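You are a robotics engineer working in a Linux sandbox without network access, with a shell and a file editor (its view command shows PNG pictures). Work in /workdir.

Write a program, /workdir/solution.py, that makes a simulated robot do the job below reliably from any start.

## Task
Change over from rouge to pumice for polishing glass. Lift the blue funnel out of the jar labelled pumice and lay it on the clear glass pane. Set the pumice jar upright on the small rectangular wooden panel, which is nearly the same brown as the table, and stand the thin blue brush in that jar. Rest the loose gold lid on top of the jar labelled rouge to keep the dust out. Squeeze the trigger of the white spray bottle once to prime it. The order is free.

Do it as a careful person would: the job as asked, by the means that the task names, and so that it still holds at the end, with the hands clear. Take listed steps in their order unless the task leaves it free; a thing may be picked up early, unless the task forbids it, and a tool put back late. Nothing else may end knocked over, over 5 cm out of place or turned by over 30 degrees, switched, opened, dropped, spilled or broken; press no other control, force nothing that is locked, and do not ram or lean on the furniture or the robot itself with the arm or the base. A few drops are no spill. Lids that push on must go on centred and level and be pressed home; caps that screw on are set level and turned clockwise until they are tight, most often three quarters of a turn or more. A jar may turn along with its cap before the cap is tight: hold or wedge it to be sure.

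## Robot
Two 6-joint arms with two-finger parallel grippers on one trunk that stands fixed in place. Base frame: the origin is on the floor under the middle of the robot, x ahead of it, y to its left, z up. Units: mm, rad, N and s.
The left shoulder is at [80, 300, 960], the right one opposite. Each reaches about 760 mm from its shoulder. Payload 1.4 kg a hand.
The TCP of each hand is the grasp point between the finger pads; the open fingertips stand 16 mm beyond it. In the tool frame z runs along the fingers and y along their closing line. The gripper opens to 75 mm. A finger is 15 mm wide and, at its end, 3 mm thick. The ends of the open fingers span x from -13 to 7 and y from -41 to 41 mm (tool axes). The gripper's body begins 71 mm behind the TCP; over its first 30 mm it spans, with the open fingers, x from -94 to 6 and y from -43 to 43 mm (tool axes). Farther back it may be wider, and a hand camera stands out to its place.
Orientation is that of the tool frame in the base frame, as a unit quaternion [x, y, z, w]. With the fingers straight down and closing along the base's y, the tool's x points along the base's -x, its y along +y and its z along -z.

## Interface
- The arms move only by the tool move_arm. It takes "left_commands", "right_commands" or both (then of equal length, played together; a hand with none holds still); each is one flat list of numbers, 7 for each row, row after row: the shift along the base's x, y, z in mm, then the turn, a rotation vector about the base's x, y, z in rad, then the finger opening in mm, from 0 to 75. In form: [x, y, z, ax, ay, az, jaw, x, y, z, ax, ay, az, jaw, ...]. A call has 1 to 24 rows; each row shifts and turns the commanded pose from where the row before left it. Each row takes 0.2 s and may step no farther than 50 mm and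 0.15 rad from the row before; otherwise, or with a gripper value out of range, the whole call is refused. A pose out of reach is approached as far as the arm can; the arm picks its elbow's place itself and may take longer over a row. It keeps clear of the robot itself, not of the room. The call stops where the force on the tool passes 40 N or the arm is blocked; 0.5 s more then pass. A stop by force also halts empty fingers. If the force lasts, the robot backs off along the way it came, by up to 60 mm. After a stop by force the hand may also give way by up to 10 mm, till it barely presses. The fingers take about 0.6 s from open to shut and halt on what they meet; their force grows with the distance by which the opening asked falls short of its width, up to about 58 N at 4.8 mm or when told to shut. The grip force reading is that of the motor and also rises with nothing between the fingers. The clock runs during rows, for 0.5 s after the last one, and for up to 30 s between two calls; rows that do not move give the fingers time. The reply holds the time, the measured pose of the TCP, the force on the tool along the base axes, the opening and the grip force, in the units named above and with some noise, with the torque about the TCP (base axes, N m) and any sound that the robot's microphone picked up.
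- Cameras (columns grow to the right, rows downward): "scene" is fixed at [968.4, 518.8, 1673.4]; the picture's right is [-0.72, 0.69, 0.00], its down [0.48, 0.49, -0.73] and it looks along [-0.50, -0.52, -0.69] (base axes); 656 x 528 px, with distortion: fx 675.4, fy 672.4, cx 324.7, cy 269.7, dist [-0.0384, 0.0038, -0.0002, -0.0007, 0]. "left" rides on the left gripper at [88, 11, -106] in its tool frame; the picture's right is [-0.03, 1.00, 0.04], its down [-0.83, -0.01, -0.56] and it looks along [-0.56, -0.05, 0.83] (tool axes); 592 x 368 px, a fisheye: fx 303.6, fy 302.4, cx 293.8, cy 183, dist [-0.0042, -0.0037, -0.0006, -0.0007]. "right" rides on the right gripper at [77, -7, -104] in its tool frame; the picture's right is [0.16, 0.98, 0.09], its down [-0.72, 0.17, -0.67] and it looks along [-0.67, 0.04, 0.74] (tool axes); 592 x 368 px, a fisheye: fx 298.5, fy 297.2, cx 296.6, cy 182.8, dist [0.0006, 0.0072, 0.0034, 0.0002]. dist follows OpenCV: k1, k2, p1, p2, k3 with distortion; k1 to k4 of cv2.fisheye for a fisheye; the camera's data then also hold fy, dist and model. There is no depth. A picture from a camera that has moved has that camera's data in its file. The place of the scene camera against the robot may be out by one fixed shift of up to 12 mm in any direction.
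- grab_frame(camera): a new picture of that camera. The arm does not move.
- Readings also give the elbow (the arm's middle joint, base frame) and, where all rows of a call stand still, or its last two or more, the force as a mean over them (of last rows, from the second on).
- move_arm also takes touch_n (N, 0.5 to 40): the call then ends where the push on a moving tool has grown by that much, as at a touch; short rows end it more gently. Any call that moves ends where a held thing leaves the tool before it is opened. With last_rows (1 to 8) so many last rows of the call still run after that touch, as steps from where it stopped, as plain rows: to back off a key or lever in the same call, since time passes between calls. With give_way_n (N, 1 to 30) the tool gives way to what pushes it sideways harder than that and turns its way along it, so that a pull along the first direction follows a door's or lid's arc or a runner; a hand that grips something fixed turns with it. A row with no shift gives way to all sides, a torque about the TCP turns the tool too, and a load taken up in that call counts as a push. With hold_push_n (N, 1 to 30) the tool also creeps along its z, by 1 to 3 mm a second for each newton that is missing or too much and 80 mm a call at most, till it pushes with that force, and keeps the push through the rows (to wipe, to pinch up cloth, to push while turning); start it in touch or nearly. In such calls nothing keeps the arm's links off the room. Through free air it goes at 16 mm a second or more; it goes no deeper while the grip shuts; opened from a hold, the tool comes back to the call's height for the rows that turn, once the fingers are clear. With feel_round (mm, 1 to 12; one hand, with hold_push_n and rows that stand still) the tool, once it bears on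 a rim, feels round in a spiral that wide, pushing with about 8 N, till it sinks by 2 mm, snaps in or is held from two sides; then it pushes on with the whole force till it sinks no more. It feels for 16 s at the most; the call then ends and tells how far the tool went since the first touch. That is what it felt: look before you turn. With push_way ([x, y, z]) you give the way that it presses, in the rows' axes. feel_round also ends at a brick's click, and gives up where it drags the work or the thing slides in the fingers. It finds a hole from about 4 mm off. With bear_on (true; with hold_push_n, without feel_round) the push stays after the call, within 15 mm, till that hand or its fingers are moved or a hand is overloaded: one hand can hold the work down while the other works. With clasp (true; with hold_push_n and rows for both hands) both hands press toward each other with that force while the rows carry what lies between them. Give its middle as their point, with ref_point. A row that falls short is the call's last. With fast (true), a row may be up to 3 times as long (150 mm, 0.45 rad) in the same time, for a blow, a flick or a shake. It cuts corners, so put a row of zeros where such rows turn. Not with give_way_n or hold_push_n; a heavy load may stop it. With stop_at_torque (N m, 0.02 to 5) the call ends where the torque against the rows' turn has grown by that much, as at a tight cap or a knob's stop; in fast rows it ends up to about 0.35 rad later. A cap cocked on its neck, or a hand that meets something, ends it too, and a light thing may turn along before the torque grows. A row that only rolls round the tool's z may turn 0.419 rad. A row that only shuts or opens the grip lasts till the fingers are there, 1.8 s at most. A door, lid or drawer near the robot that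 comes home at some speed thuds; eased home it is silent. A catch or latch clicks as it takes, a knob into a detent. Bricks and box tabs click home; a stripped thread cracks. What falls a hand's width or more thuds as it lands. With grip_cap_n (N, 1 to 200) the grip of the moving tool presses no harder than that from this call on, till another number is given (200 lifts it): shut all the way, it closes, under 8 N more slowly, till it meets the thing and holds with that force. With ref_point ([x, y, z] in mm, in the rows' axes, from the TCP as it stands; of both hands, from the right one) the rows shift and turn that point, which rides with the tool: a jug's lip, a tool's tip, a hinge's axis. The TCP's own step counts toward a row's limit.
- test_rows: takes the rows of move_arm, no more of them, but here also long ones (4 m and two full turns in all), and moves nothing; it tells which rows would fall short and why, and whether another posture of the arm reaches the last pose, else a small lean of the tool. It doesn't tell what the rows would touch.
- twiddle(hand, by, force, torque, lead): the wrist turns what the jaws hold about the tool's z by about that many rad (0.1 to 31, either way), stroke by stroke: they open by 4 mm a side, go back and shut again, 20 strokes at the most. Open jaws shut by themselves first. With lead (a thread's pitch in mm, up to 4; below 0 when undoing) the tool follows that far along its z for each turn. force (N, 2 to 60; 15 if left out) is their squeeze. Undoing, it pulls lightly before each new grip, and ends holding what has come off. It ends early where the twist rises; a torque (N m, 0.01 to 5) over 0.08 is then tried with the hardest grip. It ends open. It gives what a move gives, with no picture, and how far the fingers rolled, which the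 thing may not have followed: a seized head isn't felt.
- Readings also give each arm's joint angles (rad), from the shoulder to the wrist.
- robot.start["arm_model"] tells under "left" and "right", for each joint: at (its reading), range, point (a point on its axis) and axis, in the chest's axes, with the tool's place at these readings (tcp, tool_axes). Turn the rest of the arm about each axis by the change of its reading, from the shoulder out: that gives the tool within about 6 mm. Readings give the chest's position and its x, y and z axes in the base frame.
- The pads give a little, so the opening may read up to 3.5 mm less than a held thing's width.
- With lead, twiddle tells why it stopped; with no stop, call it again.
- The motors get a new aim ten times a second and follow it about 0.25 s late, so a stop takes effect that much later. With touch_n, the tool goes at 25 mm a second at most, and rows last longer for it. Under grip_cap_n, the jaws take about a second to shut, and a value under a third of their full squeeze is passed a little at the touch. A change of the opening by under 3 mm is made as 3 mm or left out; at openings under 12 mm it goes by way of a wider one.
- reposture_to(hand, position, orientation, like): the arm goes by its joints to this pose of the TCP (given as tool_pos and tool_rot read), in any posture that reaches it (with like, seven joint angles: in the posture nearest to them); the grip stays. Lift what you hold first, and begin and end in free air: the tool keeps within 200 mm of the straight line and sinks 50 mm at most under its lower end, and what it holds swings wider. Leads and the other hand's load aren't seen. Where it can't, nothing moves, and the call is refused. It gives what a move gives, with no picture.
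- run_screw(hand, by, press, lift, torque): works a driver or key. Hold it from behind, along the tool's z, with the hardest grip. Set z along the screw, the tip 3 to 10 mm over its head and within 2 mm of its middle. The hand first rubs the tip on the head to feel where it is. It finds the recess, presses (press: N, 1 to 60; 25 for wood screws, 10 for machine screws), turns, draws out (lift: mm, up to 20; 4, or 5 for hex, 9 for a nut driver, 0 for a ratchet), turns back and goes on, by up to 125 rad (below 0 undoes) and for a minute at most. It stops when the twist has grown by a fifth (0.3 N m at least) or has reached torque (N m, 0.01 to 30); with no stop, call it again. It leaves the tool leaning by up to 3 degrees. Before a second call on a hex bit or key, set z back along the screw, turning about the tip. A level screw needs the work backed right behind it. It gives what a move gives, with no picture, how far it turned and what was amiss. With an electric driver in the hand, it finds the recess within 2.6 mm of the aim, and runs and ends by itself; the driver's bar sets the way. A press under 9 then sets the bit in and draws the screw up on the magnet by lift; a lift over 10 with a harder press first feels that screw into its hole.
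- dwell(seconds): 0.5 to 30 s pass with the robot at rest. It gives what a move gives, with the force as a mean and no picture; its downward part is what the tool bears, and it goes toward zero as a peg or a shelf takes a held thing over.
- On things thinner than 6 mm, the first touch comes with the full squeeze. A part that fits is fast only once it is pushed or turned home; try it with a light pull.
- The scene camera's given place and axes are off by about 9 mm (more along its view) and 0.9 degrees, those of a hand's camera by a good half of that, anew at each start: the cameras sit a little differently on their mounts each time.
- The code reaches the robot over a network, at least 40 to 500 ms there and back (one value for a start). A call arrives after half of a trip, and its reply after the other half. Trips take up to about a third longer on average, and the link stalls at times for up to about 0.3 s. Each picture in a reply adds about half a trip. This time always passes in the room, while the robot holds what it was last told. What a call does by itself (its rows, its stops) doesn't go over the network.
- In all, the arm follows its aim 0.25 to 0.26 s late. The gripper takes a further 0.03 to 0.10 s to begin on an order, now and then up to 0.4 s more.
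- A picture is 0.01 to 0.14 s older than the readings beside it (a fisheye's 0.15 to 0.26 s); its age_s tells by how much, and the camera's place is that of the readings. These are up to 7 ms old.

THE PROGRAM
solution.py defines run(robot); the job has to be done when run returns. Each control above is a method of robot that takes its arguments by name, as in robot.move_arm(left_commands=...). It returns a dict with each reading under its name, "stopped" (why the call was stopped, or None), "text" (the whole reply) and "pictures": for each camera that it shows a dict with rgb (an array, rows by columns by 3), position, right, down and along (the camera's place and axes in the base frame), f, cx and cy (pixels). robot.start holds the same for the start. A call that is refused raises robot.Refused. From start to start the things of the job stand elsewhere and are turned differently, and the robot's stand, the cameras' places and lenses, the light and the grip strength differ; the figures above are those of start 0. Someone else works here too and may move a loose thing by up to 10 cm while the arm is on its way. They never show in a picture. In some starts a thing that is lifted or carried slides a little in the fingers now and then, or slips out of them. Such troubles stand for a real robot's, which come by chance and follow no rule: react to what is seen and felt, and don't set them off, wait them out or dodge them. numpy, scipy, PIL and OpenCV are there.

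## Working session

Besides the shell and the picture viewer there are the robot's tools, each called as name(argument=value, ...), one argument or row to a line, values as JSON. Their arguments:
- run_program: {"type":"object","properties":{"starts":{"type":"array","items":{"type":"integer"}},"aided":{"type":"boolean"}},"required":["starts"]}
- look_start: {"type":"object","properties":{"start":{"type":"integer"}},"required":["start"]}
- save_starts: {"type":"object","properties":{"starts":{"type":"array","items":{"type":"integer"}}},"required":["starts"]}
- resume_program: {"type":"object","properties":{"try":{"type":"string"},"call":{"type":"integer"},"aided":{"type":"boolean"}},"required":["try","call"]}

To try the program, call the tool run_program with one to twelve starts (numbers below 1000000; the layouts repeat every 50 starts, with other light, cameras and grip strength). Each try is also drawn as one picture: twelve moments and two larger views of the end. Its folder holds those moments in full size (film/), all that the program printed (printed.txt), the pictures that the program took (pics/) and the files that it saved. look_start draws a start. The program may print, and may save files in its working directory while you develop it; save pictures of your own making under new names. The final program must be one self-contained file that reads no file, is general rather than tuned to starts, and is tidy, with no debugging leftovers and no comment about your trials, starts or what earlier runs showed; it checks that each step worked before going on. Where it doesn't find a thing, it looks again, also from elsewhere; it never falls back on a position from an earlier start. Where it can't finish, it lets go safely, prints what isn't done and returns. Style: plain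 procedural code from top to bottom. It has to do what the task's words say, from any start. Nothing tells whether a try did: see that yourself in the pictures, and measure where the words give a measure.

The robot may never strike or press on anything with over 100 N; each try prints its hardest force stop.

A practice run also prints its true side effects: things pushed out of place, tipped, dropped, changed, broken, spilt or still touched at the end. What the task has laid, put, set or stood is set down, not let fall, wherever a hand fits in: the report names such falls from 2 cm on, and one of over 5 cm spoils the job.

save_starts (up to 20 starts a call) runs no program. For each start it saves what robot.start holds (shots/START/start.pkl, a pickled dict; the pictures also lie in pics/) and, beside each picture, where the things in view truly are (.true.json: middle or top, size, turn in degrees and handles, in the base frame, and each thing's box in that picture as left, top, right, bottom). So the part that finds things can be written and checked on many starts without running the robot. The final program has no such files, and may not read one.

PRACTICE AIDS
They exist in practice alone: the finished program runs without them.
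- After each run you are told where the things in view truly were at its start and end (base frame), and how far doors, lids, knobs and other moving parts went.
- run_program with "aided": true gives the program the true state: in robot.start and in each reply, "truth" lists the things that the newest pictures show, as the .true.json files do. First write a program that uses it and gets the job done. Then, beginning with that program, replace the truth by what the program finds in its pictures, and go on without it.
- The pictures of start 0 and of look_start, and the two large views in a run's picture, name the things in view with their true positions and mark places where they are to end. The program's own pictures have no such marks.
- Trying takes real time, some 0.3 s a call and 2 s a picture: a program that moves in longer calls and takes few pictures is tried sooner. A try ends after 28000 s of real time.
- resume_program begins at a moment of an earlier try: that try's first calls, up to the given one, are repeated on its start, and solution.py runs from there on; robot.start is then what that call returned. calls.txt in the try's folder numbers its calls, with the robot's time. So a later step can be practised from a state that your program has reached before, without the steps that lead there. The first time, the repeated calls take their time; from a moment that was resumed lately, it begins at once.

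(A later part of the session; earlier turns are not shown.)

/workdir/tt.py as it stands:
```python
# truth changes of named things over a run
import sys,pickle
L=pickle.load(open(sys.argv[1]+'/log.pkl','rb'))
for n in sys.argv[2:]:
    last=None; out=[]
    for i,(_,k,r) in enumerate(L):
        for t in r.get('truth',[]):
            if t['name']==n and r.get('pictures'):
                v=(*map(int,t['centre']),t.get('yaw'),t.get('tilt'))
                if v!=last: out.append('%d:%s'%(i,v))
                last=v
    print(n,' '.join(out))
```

run_program(
  starts=[12,13,14,15,16,17,18,19,51,54],
  aided=true,
)

```text
start 12: the program ran to its end; ended at 359 s after 219 calls; force stops 0; side effects: none; picture: runs/014_start12/film.png
truly, at the start (base frame, mm): spray bottle trigger middle [600.0, -46.0, 1109.0], turned to -0.0 degrees (shut 0.0, open 20.0); funnel middle [606.0, 151.0, 972.0], turned -83.0 degrees; spare glass pane middle [817.0, 203.0, 886.0], turned -154.0 degrees; jar of pumice middle [605.0, 161.0, 923.0], turned -83.0 degrees; spare floor panel middle [640.0, 373.0, 889.0], turned 25.0 degrees; art brush middle [463.0, 245.0, 888.0], turned 109.0 degrees; lid middle [524.0, -138.0, 891.0], turned -130.0 degrees; jar of rouge middle [522.0, 2.0, 923.0], turned -163.0 degrees; spray bottle middle [614.0, -80.0, 1018.0], turned -68.0 degrees; rubber stamp middle [774.0, -284.0, 923.0], turned -79.0 degrees; spares drawer middle [566.0, 569.0, 745.0], slid to 0.0 (shut 0.0, open 330.0); cloth drawer middle [628.0, 32.0, 745.0], slid to 0.0 (shut 0.0, open 330.0); open tin of wax middle [461.0, 708.0, 894.0], turned -83.0 degrees; index card middle [845.0, -275.0, 885.0], turned -83.0 degrees
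truly, at the end (base frame, mm): spray bottle trigger middle [600.0, -47.0, 1109.0], turned to -0.0 degrees (shut 0.0, open 20.0); funnel middle [809.0, 194.0, 951.0], turned -77.0 degrees; spare glass pane middle [817.0, 203.0, 886.0], turned -154.0 degrees; jar of pumice middle [642.0, 375.0, 933.0], turned -66.0 degrees; spare floor panel middle [640.0, 373.0, 889.0], turned 25.0 degrees; art brush middle [667.0, 376.0, 1000.0], turned -173.0 degrees; lid middle [519.0, 0.0, 961.0], turned -117.0 degrees; jar of rouge middle [519.0, 0.0, 923.0], turned -163.0 degrees; open tin of wax middle [461.0, 708.0, 894.0], turned -83.0 degrees
truly, parts that move: spray bottle trigger turns from 0 (shut) to 20 (open) degrees: -0 at the start, -0 to 20 on the way, -0 at the end; spares drawer slides from 0 (shut) to 330 (open) mm: 0 at the start, 0 to 0 on the way, 0 at the end; cloth drawer slides from 0 (shut) to 330 (open) mm: 0 at the start, 0 to 0 on the way, 0 at the end; stop button slides from 0 (shut) to 4 (open) mm: -0 at the start, -0 to -0 on the way, -0 at the end; speed dial turns from 0 (shut) to 90 (open) degrees: 0 at the start, 0 to 0 on the way, 0 at the end; start button slides from 0 (shut) to 4 (open) mm: -0 at the start, -0 to -0 on the way, -0 at the end; zero button slides from 0 (shut) to 4 (open) mm: -0 at the start, -0 to -0 on the way, -0 at the end; mains switch turns from 0 (shut) to 48 (open) degrees: 48 at the start, 48 to 48 on the way, 48 at the end
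the funnel does not go down

start 13: the program ran to its end; ended at 997 s after 424 calls; force stops 0; side effects: pumice jar tipped; picture: runs/014_start13/film.png
truly, at the start (base frame, mm): spray bottle trigger middle [599.0, -289.0, 1106.0], turned to -0.0 degrees (shut 0.0, open 20.0); funnel middle [573.0, 2.0, 970.0], turned -90.0 degrees; spare glass pane middle [759.0, 146.0, 884.0], turned -103.0 degrees; jar of pumice middle [573.0, 12.0, 920.0], turned -90.0 degrees; spare floor panel middle [626.0, 269.0, 886.0], turned -154.0 degrees; art brush middle [435.0, 143.0, 886.0], turned -104.0 degrees; lid middle [466.0, -265.0, 889.0], turned -140.0 degrees; jar of rouge middle [458.0, -27.0, 920.0], turned 155.0 degrees; spray bottle middle [615.0, -322.0, 1016.0], turned -64.0 degrees; spares drawer middle [579.0, 422.0, 742.0], slid to 0.0 (shut 0.0, open 330.0); open tin of wax middle [490.0, 571.0, 891.0], turned -90.0 degrees; cloth drawer middle [581.0, -118.0, 742.0], slid to 0.0 (shut 0.0, open 330.0); rubber stamp middle [670.0, -440.0, 920.0], turned -105.0 degrees; sponge middle [690.0, -126.0, 897.0]; brass title plate middle [700.0, 492.0, 884.0], turned -93.0 degrees
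truly, at the end (base frame, mm): spray bottle trigger middle [597.0, -289.0, 1106.0], turned to -0.0 degrees (shut 0.0, open 20.0); funnel middle [764.0, 135.0, 949.0], turned -73.0 degrees; spare glass pane middle [759.0, 146.0, 884.0], turned -103.0 degrees; jar of pumice middle [501.0, 201.0, 909.0], turned -49.0 degrees; spare floor panel middle [625.0, 269.0, 886.0], turned -153.0 degrees; art brush middle [435.0, 143.0, 886.0], turned -104.0 degrees; lid middle [457.0, -27.0, 958.0], turned -111.0 degrees; jar of rouge middle [457.0, -27.0, 920.0], turned 155.0 degrees; open tin of wax middle [490.0, 571.0, 891.0], turned -90.0 degrees; spray bottle middle [614.0, -322.0, 1016.0], turned -63.0 degrees
truly, parts that move: spray bottle trigger turns from 0 (shut) to 20 (open) degrees: -0 at the start, -0 to 20 on the way, -0 at the end; spares drawer slides from 0 (shut) to 330 (open) mm: 0 at the start, 0 to 0 on the way, 0 at the end; cloth drawer slides from 0 (shut) to 330 (open) mm: 0 at the start, 0 to 0 on the way, 0 at the end; zero button slides from 0 (shut) to 4 (open) mm: -0 at the start, -0 to -0 on the way, -0 at the end; model lamp switch turns from 0 (shut) to 48 (open) degrees: 48 at the start, 48 to 48 on the way, 48 at the end; speed dial turns from 0 (shut) to 90 (open) degrees: 0 at the start, 0 to 0 on the way, 0 at the end; stop button slides from 0 (shut) to 4 (open) mm: -0 at the start, -0 to -0 on the way, -0 at the end; start button slides from 0 (shut) to 4 (open) mm: -0 at the start, -0 to -0 on the way, -0 at the end
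the left arm stopped: stopped in row 14 (left hand): the held thing left the tool; the commanded pose is now the measured one
the left arm stopped: stopped in row 1 (left hand): the held thing left the tool; the commanded pose is now the measured one
the pumice jar is not found
the pumice jar is not found
the pumice jar is not found
the pumice jar is not found
the pumice jar is not found
the pumice jar is not found
the pumice jar is not found
Not done: set the pumice jar on the panel
Not done: stand the brush in the pumice jar

start 14: the program ran to its end; ended at 306 s after 188 calls; force stops 0; side effects: none; picture: runs/014_start14/film.png
truly, at the start (base frame, mm): spray bottle trigger middle [595.0, -104.0, 1104.0], turned to -0.0 degrees (shut 0.0, open 20.0); funnel middle [544.0, 103.0, 967.0], turned -88.0 degrees; spare glass pane middle [773.0, 151.0, 881.0], turned 109.0 degrees; jar of pumice middle [543.0, 113.0, 918.0], turned -88.0 degrees; spare floor panel middle [584.0, 289.0, 884.0], turned -130.0 degrees; art brush middle [459.0, 375.0, 884.0], turned -89.0 degrees; lid middle [449.0, -177.0, 886.0], turned -120.0 degrees; jar of rouge middle [456.0, -71.0, 918.0], turned -146.0 degrees; rubber stamp middle [617.0, -275.0, 918.0], turned -36.0 degrees; spares drawer middle [533.0, 522.0, 740.0], slid to 0.0 (shut 0.0, open 330.0); spray bottle middle [609.0, -138.0, 1014.0], turned -68.0 degrees; open tin of wax middle [439.0, 668.0, 889.0], turned -88.0 degrees; cloth drawer middle [557.0, -17.0, 740.0], slid to 0.0 (shut 0.0, open 330.0); index card middle [751.0, -339.0, 880.0], turned -88.0 degrees
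truly, at the end (base frame, mm): spray bottle trigger middle [595.0, -103.0, 1104.0], turned to -0.0 degrees (shut 0.0, open 20.0); funnel middle [778.0, 140.0, 946.0], turned -79.0 degrees; spare glass pane middle [773.0, 151.0, 881.0], turned 109.0 degrees; jar of pumice middle [589.0, 288.0, 928.0], turned -68.0 degrees; spare floor panel middle [584.0, 289.0, 884.0], turned -130.0 degrees; art brush middle [613.0, 291.0, 995.0], turned -176.0 degrees; lid middle [456.0, -71.0, 956.0], turned -108.0 degrees; jar of rouge middle [456.0, -71.0, 918.0], turned -146.0 degrees; open tin of wax middle [439.0, 668.0, 889.0], turned -88.0 degrees; rubber stamp middle [617.0, -275.0, 918.0], turned -36.0 degrees
truly, parts that move: spray bottle trigger turns from 0 (shut) to 20 (open) degrees: -0 at the start, -0 to 20 on the way, -0 at the end; spares drawer slides from 0 (shut) to 330 (open) mm: 0 at the start, 0 to 0 on the way, 0 at the end; cloth drawer slides from 0 (shut) to 330 (open) mm: 0 at the start, 0 to 0 on the way, 0 at the end; model lamp switch turns from 0 (shut) to 48 (open) degrees: 48 at the start, 48 to 48 on the way, 48 at the end; zero button slides from 0 (shut) to 4 (open) mm: -0 at the start, -0 to -0 on the way, -0 at the end; stop button slides from 0 (shut) to 4 (open) mm: -0 at the start, -0 to -0 on the way, -0 at the end; speed dial turns from 0 (shut) to 90 (open) degrees: 0 at the start, 0 to 0 on the way, 0 at the end; start button slides from 0 (shut) to 4 (open) mm: -0 at the start, -0 to -0 on the way, -0 at the end

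start 15: the program ran to its end; ended at 471 s after 394 calls; force stops 0; side effects: none; picture: runs/014_start15/film.png
truly, at the start (base frame, mm): spray bottle trigger middle [489.0, -87.0, 1096.0], turned to -0.0 degrees (shut 0.0, open 20.0); funnel middle [552.0, 135.0, 960.0], turned -89.0 degrees; spare glass pane middle [741.0, 166.0, 874.0], turned 72.0 degrees; jar of pumice middle [552.0, 145.0, 910.0], turned -89.0 degrees; spare floor panel middle [547.0, 427.0, 876.0], turned -93.0 degrees; art brush middle [489.0, 248.0, 876.0], turned 10.0 degrees; lid middle [428.0, -131.0, 879.0], turned -72.0 degrees; jar of rouge middle [392.0, 59.0, 910.0], turned -22.0 degrees; spray bottle middle [518.0, -109.0, 1006.0], turned -37.0 degrees; rubber stamp middle [647.0, -204.0, 910.0], turned -133.0 degrees; spares drawer middle [552.0, 555.0, 732.0], slid to 0.0 (shut 0.0, open 330.0); cloth drawer middle [563.0, 15.0, 732.0], slid to 0.0 (shut 0.0, open 330.0); open tin of wax middle [461.0, 703.0, 881.0], turned -89.0 degrees; index card middle [750.0, -312.0, 873.0], turned -89.0 degrees
truly, at the end (base frame, mm): spray bottle trigger middle [487.0, -86.0, 1097.0], turned to -0.0 degrees (shut 0.0, open 20.0); funnel middle [744.0, 154.0, 939.0], turned -83.0 degrees; spare glass pane middle [741.0, 166.0, 874.0], turned 72.0 degrees; jar of pumice middle [545.0, 429.0, 920.0], turned -56.0 degrees; spare floor panel middle [547.0, 427.0, 876.0], turned -93.0 degrees; art brush middle [570.0, 437.0, 987.0], turned 16.0 degrees; lid middle [394.0, 61.0, 948.0], turned -52.0 degrees; jar of rouge middle [394.0, 61.0, 910.0], turned -22.0 degrees; spray bottle middle [516.0, -108.0, 1006.0], turned -37.0 degrees; open tin of wax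 middle [461.0, 703.0, 881.0], turned -89.0 degrees
truly, parts that move: spray bottle trigger turns from 0 (shut) to 20 (open) degrees: -0 at the start, -0 to 20 on the way, -0 at the end; spares drawer slides from 0 (shut) to 330 (open) mm: 0 at the start, 0 to 0 on the way, 0 at the end; cloth drawer slides from 0 (shut) to 330 (open) mm: 0 at the start, 0 to 0 on the way, 0 at the end; model lamp switch turns from 0 (shut) to 48 (open) degrees: 48 at the start, 48 to 48 on the way, 48 at the end; speed dial turns from 0 (shut) to 90 (open) degrees: 0 at the start, 0 to 0 on the way, 0 at the end; zero button slides from 0 (shut) to 4 (open) mm: -0 at the start, -0 to -0 on the way, -0 at the end; stop button slides from 0 (shut) to 4 (open) mm: -0 at the start, -0 to -0 on the way, -0 at the end; start button slides from 0 (shut) to 4 (open) mm: -0 at the start, -0 to -0 on the way, -0 at the end
the brush is not in its place
no hand can take the brush to the pumice jar
no hand can take the brush to the pumice jar
no hand can take the brush to the pumice jar
no hand can take the brush to the pumice jar
no hand can take the brush to the pumice jar
the brush is not in its place
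no hand can take the brush to the pumice jar
no hand can take the brush to the pumice jar
Not done: stand the brush in the pumice jar

start 16: the program ran to its end; ended at 316 s after 210 calls; force stops 0; side effects: none; picture: runs/014_start16/film.png
truly, at the start (base frame, mm): spray bottle trigger middle [610.0, -209.0, 1114.0], turned to -0.0 degrees (shut 0.0, open 20.0); funnel middle [585.0, 8.0, 977.0], turned -87.0 degrees; spare glass pane middle [783.0, 95.0, 891.0], turned 139.0 degrees; jar of pumice middle [585.0, 18.0, 928.0], turned -87.0 degrees; spare floor panel middle [584.0, 273.0, 894.0], turned -72.0 degrees; art brush middle [448.0, 288.0, 893.0], turned -72.0 degrees; lid middle [486.0, -255.0, 896.0], turned -94.0 degrees; jar of rouge middle [462.0, -54.0, 928.0], turned -86.0 degrees; open tin of wax middle [479.0, 573.0, 899.0], turned -87.0 degrees; spares drawer middle [573.0, 428.0, 750.0], slid to 0.0 (shut 0.0, open 330.0); spray bottle middle [638.0, -234.0, 1023.0], turned -42.0 degrees; rubber stamp middle [660.0, -391.0, 928.0], turned -104.0 degrees; cloth drawer middle [599.0, -112.0, 750.0], slid to 0.0 (shut 0.0, open 330.0); brass title plate middle [692.0, 503.0, 891.0], turned -90.0 degrees
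truly, at the end (base frame, mm): spray bottle trigger middle [610.0, -210.0, 1114.0], turned to -0.0 degrees (shut 0.0, open 20.0); funnel middle [775.0, 89.0, 956.0], turned -74.0 degrees; spare glass pane middle [783.0, 95.0, 891.0], turned 139.0 degrees; jar of pumice middle [590.0, 274.0, 938.0], turned -57.0 degrees; spare floor panel middle [584.0, 273.0, 894.0], turned -72.0 degrees; art brush middle [615.0, 274.0, 1004.0], turned 180.0 degrees; lid middle [461.0, -54.0, 966.0], turned -69.0 degrees; jar of rouge middle [461.0, -54.0, 928.0], turned -86.0 degrees; open tin of wax middle [479.0, 573.0, 899.0], turned -87.0 degrees; spray bottle middle [638.0, -234.0, 1024.0], turned -41.0 degrees
truly, parts that move: spray bottle trigger turns from 0 (shut) to 20 (open) degrees: -0 at the start, -0 to 20 on the way, -0 at the end; spares drawer slides from 0 (shut) to 330 (open) mm: 0 at the start, 0 to 0 on the way, 0 at the end; cloth drawer slides from 0 (shut) to 330 (open) mm: 0 at the start, 0 to 0 on the way, 0 at the end; stop button slides from 0 (shut) to 4 (open) mm: -0 at the start, -0 to -0 on the way, -0 at the end; start button slides from 0 (shut) to 4 (open) mm: -0 at the start, -0 to -0 on the way, -0 at the end; speed dial turns from 0 (shut) to 90 (open) degrees: 0 at the start, 0 to 0 on the way, 0 at the end; mains switch turns from 0 (shut) to 48 (open) degrees: 48 at the start, 48 to 48 on the way, 48 at the end; zero button slides from 0 (shut) to 4 (open) mm: -0 at the start, -0 to -0 on the way, -0 at the end

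start 17: the program ran to its end; ended at 332 s after 225 calls; force stops 0; side effects: none; picture: runs/014_start17/film.png
truly, at the start (base frame, mm): spray bottle trigger middle [645.0, -110.0, 1102.0], turned to -0.0 degrees (shut 0.0, open 20.0); funnel middle [601.0, 86.0, 966.0], turned -91.0 degrees; spare glass pane middle [762.0, 199.0, 880.0], turned 110.0 degrees; jar of pumice middle [602.0, 95.0, 916.0], turned -91.0 degrees; spare floor panel middle [597.0, 410.0, 882.0], turned -88.0 degrees; art brush middle [499.0, 209.0, 882.0], turned -6.0 degrees; lid middle [472.0, -176.0, 885.0], turned -50.0 degrees; jar of rouge middle [431.0, -45.0, 916.0], turned -3.0 degrees; spares drawer middle [617.0, 505.0, 738.0], slid to 0.0 (shut 0.0, open 330.0); spray bottle middle [632.0, -144.0, 1012.0], turned -112.0 degrees; open tin of wax middle [532.0, 657.0, 887.0], turned -91.0 degrees; rubber stamp middle [708.0, -346.0, 916.0], turned -94.0 degrees; cloth drawer middle [607.0, -35.0, 738.0], slid to 0.0 (shut 0.0, open 330.0); brass title plate middle [740.0, 573.0, 880.0], turned -94.0 degrees; paint brush middle [822.0, 455.0, 885.0], turned -117.0 degrees
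truly, at the end (base frame, mm): spray bottle trigger middle [648.0, -107.0, 1102.0], turned to -0.0 degrees (shut 0.0, open 20.0); funnel middle [764.0, 188.0, 945.0], turned -83.0 degrees; spare glass pane middle [762.0, 199.0, 880.0], turned 110.0 degrees; jar of pumice middle [600.0, 412.0, 926.0], turned -58.0 degrees; spare floor panel middle [597.0, 410.0, 882.0], turned -88.0 degrees; art brush middle [625.0, 418.0, 993.0], turned 12.0 degrees; lid middle [430.0, -45.0, 954.0], turned -32.0 degrees; jar of rouge middle [430.0, -45.0, 916.0], turned -3.0 degrees; open tin of wax middle [532.0, 657.0, 887.0], turned -91.0 degrees
truly, parts that move: spray bottle trigger turns from 0 (shut) to 20 (open) degrees: -0 at the start, -0 to 20 on the way, -0 at the end; spares drawer slides from 0 (shut) to 330 (open) mm: 0 at the start, 0 to 0 on the way, 0 at the end; cloth drawer slides from 0 (shut) to 330 (open) mm: 0 at the start, 0 to 0 on the way, 0 at the end; stop button slides from 0 (shut) to 4 (open) mm: -0 at the start, -0 to -0 on the way, -0 at the end; speed dial turns from 0 (shut) to 90 (open) degrees: 0 at the start, 0 to 0 on the way, 0 at the end; zero button slides from 0 (shut) to 4 (open) mm: -0 at the start, -0 to -0 on the way, -0 at the end; mains switch turns from 0 (shut) to 48 (open) degrees: 48 at the start, 48 to 48 on the way, 48 at the end; start button slides from 0 (shut) to 4 (open) mm: -0 at the start, -0 to -0 on the way, -0 at the end

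start 18: the program ran to its end; ended at 357 s after 207 calls; force stops 0; side effects: none; picture: runs/014_start18/film.png
truly, at the start (base frame, mm): spray bottle trigger middle [619.0, -109.0, 1111.0], turned to -0.0 degrees (shut 0.0, open 20.0); funnel middle [578.0, 77.0, 974.0], turned -91.0 degrees; spare glass pane middle [752.0, 211.0, 888.0], turned 62.0 degrees; jar of pumice middle [578.0, 87.0, 924.0], turned -91.0 degrees; spare floor panel middle [570.0, 269.0, 890.0], turned 99.0 degrees; art brush middle [462.0, 313.0, 890.0], turned 82.0 degrees; lid middle [467.0, -193.0, 893.0], turned -37.0 degrees; jar of rouge middle [435.0, -59.0, 924.0], turned 25.0 degrees; spray bottle middle [618.0, -146.0, 1020.0], turned -92.0 degrees; spares drawer middle [591.0, 496.0, 746.0], slid to 0.0 (shut 0.0, open 330.0); open tin of wax middle [506.0, 648.0, 895.0], turned -91.0 degrees; cloth drawer middle [584.0, -44.0, 746.0], slid to 0.0 (shut 0.0, open 330.0)
truly, at the end (base frame, mm): spray bottle trigger middle [618.0, -109.0, 1111.0], turned to -0.0 degrees (shut 0.0, open 20.0); funnel middle [759.0, 202.0, 953.0], turned -76.0 degrees; spare glass pane middle [752.0, 211.0, 888.0], turned 62.0 degrees; jar of pumice middle [570.0, 268.0, 934.0], turned -73.0 degrees; spare floor panel middle [570.0, 269.0, 890.0], turned 99.0 degrees; art brush middle [595.0, 262.0, 1001.0], turned 166.0 degrees; lid middle [433.0, -59.0, 962.0], turned -19.0 degrees; jar of rouge middle [433.0, -59.0, 924.0], turned 25.0 degrees; open tin of wax middle [506.0, 648.0, 895.0], turned -91.0 degrees
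truly, parts that move: spray bottle trigger turns from 0 (shut) to 20 (open) degrees: -0 at the start, -0 to 20 on the way, -0 at the end; spares drawer slides from 0 (shut) to 330 (open) mm: 0 at the start, 0 to 0 on the way, 0 at the end; cloth drawer slides from 0 (shut) to 330 (open) mm: 0 at the start, 0 to 0 on the way, 0 at the end; model lamp switch turns from 0 (shut) to 48 (open) degrees: 48 at the start, 48 to 48 on the way, 48 at the end; zero button slides from 0 (shut) to 4 (open) mm: -0 at the start, -0 to -0 on the way, -0 at the end; stop button slides from 0 (shut) to 4 (open) mm: -0 at the start, -0 to -0 on the way, -0 at the end; speed dial turns from 0 (shut) to 90 (open) degrees: 0 at the start, 0 to 0 on the way, 0 at the end; start button slides from 0 (shut) to 4 (open) mm: -0 at the start, -0 to -0 on the way, -0 at the end

start 19: the program ran to its end; ended at 302 s after 201 calls; force stops 0; side effects: none; picture: runs/014_start19/film.png
truly, at the start (base frame, mm): spray bottle trigger middle [592.0, -165.0, 1112.0], turned to -0.0 degrees (shut 0.0, open 20.0); funnel middle [547.0, 58.0, 975.0], turned -89.0 degrees; spare glass pane middle [709.0, 87.0, 889.0], turned -118.0 degrees; jar of pumice middle [547.0, 68.0, 926.0], turned -89.0 degrees; spare floor panel middle [602.0, 242.0, 892.0], turned -177.0 degrees; art brush middle [466.0, 80.0, 892.0], turned 87.0 degrees; lid middle [433.0, -202.0, 894.0], turned -66.0 degrees; jar of rouge middle [487.0, -120.0, 926.0], turned 38.0 degrees; spares drawer middle [548.0, 478.0, 748.0], slid to 0.0 (shut 0.0, open 330.0); spray bottle middle [618.0, -192.0, 1022.0], turned -46.0 degrees; rubber stamp middle [654.0, -377.0, 926.0], turned -52.0 degrees; open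 tin of wax middle [457.0, 626.0, 897.0], turned -89.0 degrees; cloth drawer middle [557.0, -62.0, 748.0], slid to 0.0 (shut 0.0, open 330.0); sponge middle [663.0, -91.0, 903.0]; brass title plate middle [669.0, 550.0, 889.0], turned -92.0 degrees; index card middle [743.0, -389.0, 888.0], turned -89.0 degrees
truly, at the end (base frame, mm): spray bottle trigger middle [591.0, -164.0, 1112.0], turned to -0.0 degrees (shut 0.0, open 20.0); funnel middle [710.0, 74.0, 954.0], turned -83.0 degrees; spare glass pane middle [709.0, 87.0, 889.0], turned -118.0 degrees; jar of pumice middle [605.0, 245.0, 936.0], turned -70.0 degrees; spare floor panel middle [602.0, 242.0, 892.0], turned -177.0 degrees; art brush middle [632.0, 240.0, 1003.0], turned -6.0 degrees; lid middle [487.0, -121.0, 964.0], turned -57.0 degrees; jar of rouge middle [487.0, -121.0, 926.0], turned 38.0 degrees; open tin of wax middle [457.0, 626.0, 897.0], turned -89.0 degrees
truly, parts that move: spray bottle trigger turns from 0 (shut) to 20 (open) degrees: -0 at the start, -0 to 20 on the way, -0 at the end; spares drawer slides from 0 (shut) to 330 (open) mm: 0 at the start, 0 to 0 on the way, 0 at the end; cloth drawer slides from 0 (shut) to 330 (open) mm: 0 at the start, 0 to 0 on the way, 0 at the end; model lamp switch turns from 0 (shut) to 48 (open) degrees: 48 at the start, 48 to 48 on the way, 48 at the end; zero button slides from 0 (shut) to 4 (open) mm: -0 at the start, -0 to -0 on the way, -0 at the end; speed dial turns from 0 (shut) to 90 (open) degrees: 0 at the start, 0 to 0 on the way, 0 at the end; stop button slides from 0 (shut) to 4 (open) mm: -0 at the start, -0 to -0 on the way, -0 at the end; start button slides from 0 (shut) to 4 (open) mm: -0 at the start, -0 to -0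 on the way, -0 at the end

start 51: the program ran to its end; ended at 273 s after 188 calls; force stops 0; side effects: none; picture: runs/014_start51/film.png
truly, at the start (base frame, mm): spray bottle trigger middle [547.0, -173.0, 1102.0], turned to -0.0 degrees (shut 0.0, open 20.0); funnel middle [544.0, 49.0, 966.0], turned -96.0 degrees; spare glass pane middle [698.0, 145.0, 880.0], turned -9.0 degrees; jar of pumice middle [545.0, 59.0, 916.0], turned -96.0 degrees; spare floor panel middle [521.0, 193.0, 882.0], turned -81.0 degrees; art brush middle [420.0, 175.0, 882.0], turned -104.0 degrees; lid middle [402.0, -210.0, 885.0], turned -78.0 degrees; jar of rouge middle [463.0, -90.0, 916.0], turned -126.0 degrees; spares drawer middle [599.0, 466.0, 738.0], slid to 0.0 (shut 0.0, open 330.0); open tin of wax middle [528.0, 625.0, 887.0], turned -96.0 degrees; spray bottle middle [566.0, -205.0, 1012.0], turned -59.0 degrees; rubber stamp middle [616.0, -311.0, 916.0], turned -117.0 degrees
truly, at the end (base frame, mm): spray bottle trigger middle [545.0, -172.0, 1102.0], turned to -0.0 degrees (shut 0.0, open 20.0); funnel middle [702.0, 133.0, 945.0], turned -85.0 degrees; spare glass pane middle [698.0, 145.0, 880.0], turned -9.0 degrees; jar of pumice middle [524.0, 193.0, 926.0], turned -83.0 degrees; spare floor panel middle [521.0, 193.0, 882.0], turned -81.0 degrees; art brush middle [547.0, 183.0, 993.0], turned 156.0 degrees; lid middle [461.0, -90.0, 954.0], turned -68.0 degrees; jar of rouge middle [461.0, -90.0, 916.0], turned -126.0 degrees; spray bottle middle [564.0, -203.0, 1012.0], turned -59.0 degrees; open tin of wax middle [528.0, 625.0, 887.0], turned -96.0 degrees; rubber stamp middle [616.0, -311.0, 916.0], turned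 -117.0 degrees
truly, parts that move: spray bottle trigger turns from 0 (shut) to 20 (open) degrees: -0 at the start, -0 to 20 on the way, -0 at the end; spares drawer slides from 0 (shut) to 330 (open) mm: 0 at the start, 0 to 0 on the way, 0 at the end; cloth drawer slides from 0 (shut) to 330 (open) mm: 0 at the start, 0 to 0 on the way, 0 at the end; model lamp switch turns from 0 (shut) to 48 (open) degrees: 48 at the start, 48 to 48 on the way, 48 at the end; zero button slides from 0 (shut) to 4 (open) mm: -0 at the start, -0 to -0 on the way, -0 at the end; speed dial turns from 0 (shut) to 90 (open) degrees: 0 at the start, 0 to 0 on the way, 0 at the end; stop button slides from 0 (shut) to 4 (open) mm: -0 at the start, -0 to -0 on the way, -0 at the end; start button slides from 0 (shut) to 4 (open) mm: -0 at the start, -0 to -0 on the way, -0 at the end

start 54: the program ran to its end; ended at 804 s after 411 calls; force stops 0; side effects: pumice jar tipped; picture: runs/014_start54/film.png
truly, at the start (base frame, mm): spray bottle trigger middle [636.0, -224.0, 1114.0], turned to -0.0 degrees (shut 0.0, open 20.0); funnel middle [598.0, 61.0, 977.0], turned -92.0 degrees; spare glass pane middle [794.0, 70.0, 891.0], turned -148.0 degrees; jar of pumice middle [599.0, 71.0, 928.0], turned -92.0 degrees; spare floor panel middle [719.0, 251.0, 894.0], turned 103.0 degrees; art brush middle [503.0, 171.0, 894.0], turned 3.0 degrees; lid middle [457.0, -206.0, 896.0], turned -129.0 degrees; jar of rouge middle [461.0, -91.0, 928.0], turned -116.0 degrees; spray bottle middle [608.0, -247.0, 1024.0], turned -141.0 degrees; spares drawer middle [624.0, 480.0, 750.0], slid to 0.0 (shut 0.0, open 330.0); cloth drawer middle [601.0, -59.0, 750.0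], slid to 0.0 (shut 0.0, open 330.0); open tin of wax middle [543.0, 634.0, 899.0], turned -92.0 degrees
truly, at the end (base frame, mm): spray bottle trigger middle [634.0, -222.0, 1114.0], turned to -0.0 degrees (shut 0.0, open 20.0); funnel middle [777.0, 65.0, 956.0], turned -92.0 degrees; spare glass pane middle [794.0, 70.0, 891.0], turned -148.0 degrees; jar of pumice middle [665.0, 51.0, 917.0], turned -106.0 degrees; spare floor panel middle [719.0, 251.0, 894.0], turned 103.0 degrees; art brush middle [503.0, 171.0, 894.0], turned 3.0 degrees; lid middle [459.0, -92.0, 966.0], turned -115.0 degrees; jar of rouge middle [459.0, -92.0, 928.0], turned -116.0 degrees; spray bottle middle [607.0, -246.0, 1024.0], turned -139.0 degrees; open tin of wax middle [543.0, 634.0, 899.0], turned -92.0 degrees; rubber stamp middle [633.0, -342.0, 928.0], turned -59.0 degrees
truly, parts that move: spray bottle trigger turns from 0 (shut) to 20 (open) degrees: -0 at the start, -0 to 20 on the way, -0 at the end; spares drawer slides from 0 (shut) to 330 (open) mm: 0 at the start, 0 to 0 on the way, 0 at the end; cloth drawer slides from 0 (shut) to 330 (open) mm: 0 at the start, 0 to 0 on the way, 0 at the end; model lamp switch turns from 0 (shut) to 48 (open) degrees: 48 at the start, 48 to 48 on the way, 48 at the end; zero button slides from 0 (shut) to 4 (open) mm: -0 at the start, -0 to -0 on the way, -0 at the end; stop button slides from 0 (shut) to 4 (open) mm: -0 at the start, -0 to -0 on the way, -0 at the end; speed dial turns from 0 (shut) to 90 (open) degrees: 0 at the start, 0 to 0 on the way, 0 at the end; start button slides from 0 (shut) to 4 (open) mm: -0 at the start, -0 to -0 on the way, -0 at the end
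the funnel does not go down
the funnel does not go down
the funnel does not go down
the left arm stopped: stopped in row 2 (left hand): the held thing left the tool; the commanded pose is now the measured one
the pumice jar is not found
the pumice jar is not found
the pumice jar is not found
the pumice jar is not found
the pumice jar is not found
Not done: set the pumice jar on the panel
Not done: stand the brush in the pumice jar
```

```bash
cd /workdir; for s in 13 54; do sed 's/,\? play \[[^]]*\]//' runs/014_start$s/dbg.txt | sed -n '/grip funnel/,/not found/p' | head -42| cut -c1-170; python3 tt.py runs/014_start$s "funnel" "jar of pumice"; done
```

```text
 85 grip funnel 0.15 left [-0.55 0.40 1.6 -0.31 0.09 0.03] None
      saw FUNNEL 0.13 [573.5 7.5 25.5]
      saw FUNNEL 0.14 [572.9 7.9 25.6]
 96 shut funnel 15.80
 98 line up funnel [189.1 132.2 -70.9 -0.00 0.00 0.28]
      saw FUNNEL 0.11 [106.2 -0.18 20.1], PANE 0.00 [761.9 140.2 -0.06]
      saw FUNNEL 0.36 [106.9 -0.23 21.3], PANE 0.32 [761.6 140.3 -0.07]
102 line up funnel [2.7 4.0 -8.8 -0.00 -0.02 0.01]
114 lower [16.4 12.3 12.7 9.6 5.5 1.8 1.7 0.07 -0.44 -0.55 -0.97]
114 seated funnel -0.97
      saw FUNNEL 0.15 [764.8 139.8 5.7]
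118 in place funnel [3.2 -0.10 0.75] 0.02
118 grip pumice jar 0.23 left [-0.55 0.79 0.81 0.79 0.08 0.01] None
      saw PUMICE JAR 0.34 [572.9 8.0 -0.03]
      saw PUMICE JAR 0.38 [573.0 7.9 -0.03]
125 shut pumice jar 55.60
127 line up pumice jar [57.0 257.2 -8.5 -0.01 -0.01 0.46]
128 trouble the left arm stopped: stopped in row 14 (left hand): the held thing left the tool; the commanded pose is now the measured one
129 line up pumice jar [0.20 3.2 -13.3 0.01 0.00 0.01]
139 glide short left [-4.3 1.7 -6.6 0.01 0.02 0.00]
      saw funnel -0.08, pane -0.07, PUMICE JAR -0.01 [29.4 0.12 34.2], PANEL 0.00 [629.5 265.0 0.28]
      saw PUMICE JAR 0.00 [29.4 0.12 34.2], PANEL 0.40 [629.4 264.9 0.28]
142 line up pumice jar [-6.2 1.1 -6.0 0.00 0.03 -0.00]
      saw funnel -0.15 MOVED 0.27 [753.2 145.0 875.7], pane -0.05, PUMICE JAR -0.03 [29.4 0.12 34.2], PANEL 0.00 [629.2 265.2 0.29]
      saw funnel -0.20 MOVED 0.47 [765.5 142.9 884.6], PUMICE JAR 0.00 [29.4 0.12 34.2], PANEL 0.43 [629.0 265.1 0.29]
151 line up pumice jar [-2.7 -2.0 -2.8 -0.00 0.01 0.00]
153 trouble the left arm stopped: stopped in row 1 (left hand): the held thing left the tool; the commanded pose is now the measured one
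162 found pumice jar 0 [611.4 274.5 0.00]
171 found pumice jar 0 [611.4 274.5 0.00]
195 found pumice jar 0 [611.4 274.5 0.00]
195 trouble the pumice jar is not found
funnel 0:(573, 2, 970, -90.0, 1) 100:(758, 130, 974, -74.0, 1) 118:(764, 135, 949, -73.0, 0)
jar of pumice 0:(573, 12, 920, -90.0, 0) 140:(615, 261, 933, -66.0, 10) 149:(613, 264, 933, -68.0, 11) 160:(501, 201, 909, -49.0, 90)
 93 grip funnel 1.94 left [-0.39 0.42 1.5 -0.19 -0.02 -0.01] None
      saw FUNNEL 0.18 [597.5 72.2 25.4]
      saw FUNNEL 0.18 [597.0 72.5 25.4]
103 shut funnel 15.50
105 line up funnel [172.6 4.3 -64.0 -0.04 -0.13 0.10]
      saw FUNNEL 0.13 [107.5 0.41 19.9], PANE 0.00 [792.2 69.9 -0.40]
      saw FUNNEL 0.21 [107.6 0.42 19.8], PANE 0.29 [792.9 69.7 -0.44]
110 line up funnel [-0.31 2.6 -13.6 -0.01 -0.01 0.00]
120 lower [17.3 27.7 27.2 27.4 29.0 30.5 30.5 27.2]
120 seated funnel 27.25
120 trouble the funnel does not go down
124 line up funnel [-0.47 0.00 2.5 -0.00 -0.01 0.00]
      saw FUNNEL 0.13 [106.7 0.43 17.7], PANE 0.00 [792.8 69.7 -0.44]
      saw FUNNEL 0.16 [108.4 0.51 14.4], PANE 0.25 [793.4 70.0 -0.45]
127 line up funnel [1.5 1.2 3.3 -0.02 -0.05 0.00]
135 lower [17.8 17.9 19.9 24.9 26.1 27.5 22.4 20.9]
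135 seated funnel 20.89
135 trouble the funnel does not go down
136 line up funnel [-2.6 0.91 -4.9 0.01 0.02 0.00]
      saw FUNNEL 0.10 [107.7 0.65 14.6], PANE 0.00 [793.4 70.0 -0.45]
      saw FUNNEL 0.19 [108.2 0.66 13.4], PANE 0.28 [793.7 70.2 -0.45]
142 line up funnel [2.0 1.1 -0.56 -0.01 -0.01 0.00]
149 lower [16.4 21.5 25.7 30.7 29.6 29.7 29.9 23.7]
149 seated funnel 23.72
149 trouble the funnel does not go down
165 lower [11.6 10.2 8.5 7.6 7.3 7.0 6.1 5.9 6.1 5.9 5.8]
      saw rouge jar -0.06
173 in place lid [1.1 -0.04 1.6] 0.02
173 grip funnel 2.14 left [-0.39 0.42 1.5 -0.18 -0.02 -0.02] None
      saw FUNNEL 0.16 [598.0 73.2 26.9]
      saw FUNNEL 0.17 [598.2 73.5 26.5]
183 shut funnel 15.50
185 line up funnel [172.4 4.0 -65.2 -0.05 -0.12 0.09]
      saw FUNNEL 0.14 [105.7 0.31 22.1], PANE 0.00 [793.9 70.7 -0.45]
      saw FUNNEL 0.20 [106.5 0.42 21.1], PANE 0.29 [794.3 70.7 -0.45]
190 line up funnel [-2.1 1.3 -15.9 -0.00 -0.04 0.00]
200 lower [8.4 -1.6 -1.9 -2.1 -2.2]
200 seated funnel -2.16
      saw FUNNEL 0.14 [787.0 73.2 8.5]
204 in place funnel [-7.1 2.9 4.0] 0.10
204 grip pumice jar 1.33 left [-0.39 0.63 1.2 0.30 -0.02 -0.01] None
      saw PUMICE JAR 0.32 [601.4 68.9 -0.02]
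funnel 0:(598, 61, 977, -92.0, 1) 108:(781, 60, 988, -87.0, 7) 125:(776, 62, 972, -88.0, 4) 140:(777, 63, 978, -88.0, 6) 171:(598, 61, 977, -96.0, 1) 188:(782, 61, 987, -92.0, 6) 204:(777, 65, 956, -92.0, 0)
jar of pumice 0:(599, 71, 928, -92.0, 0) 171:(599, 71, 928, -93.0, 0) 221:(665, 51, 917, -106.0, 90)
```

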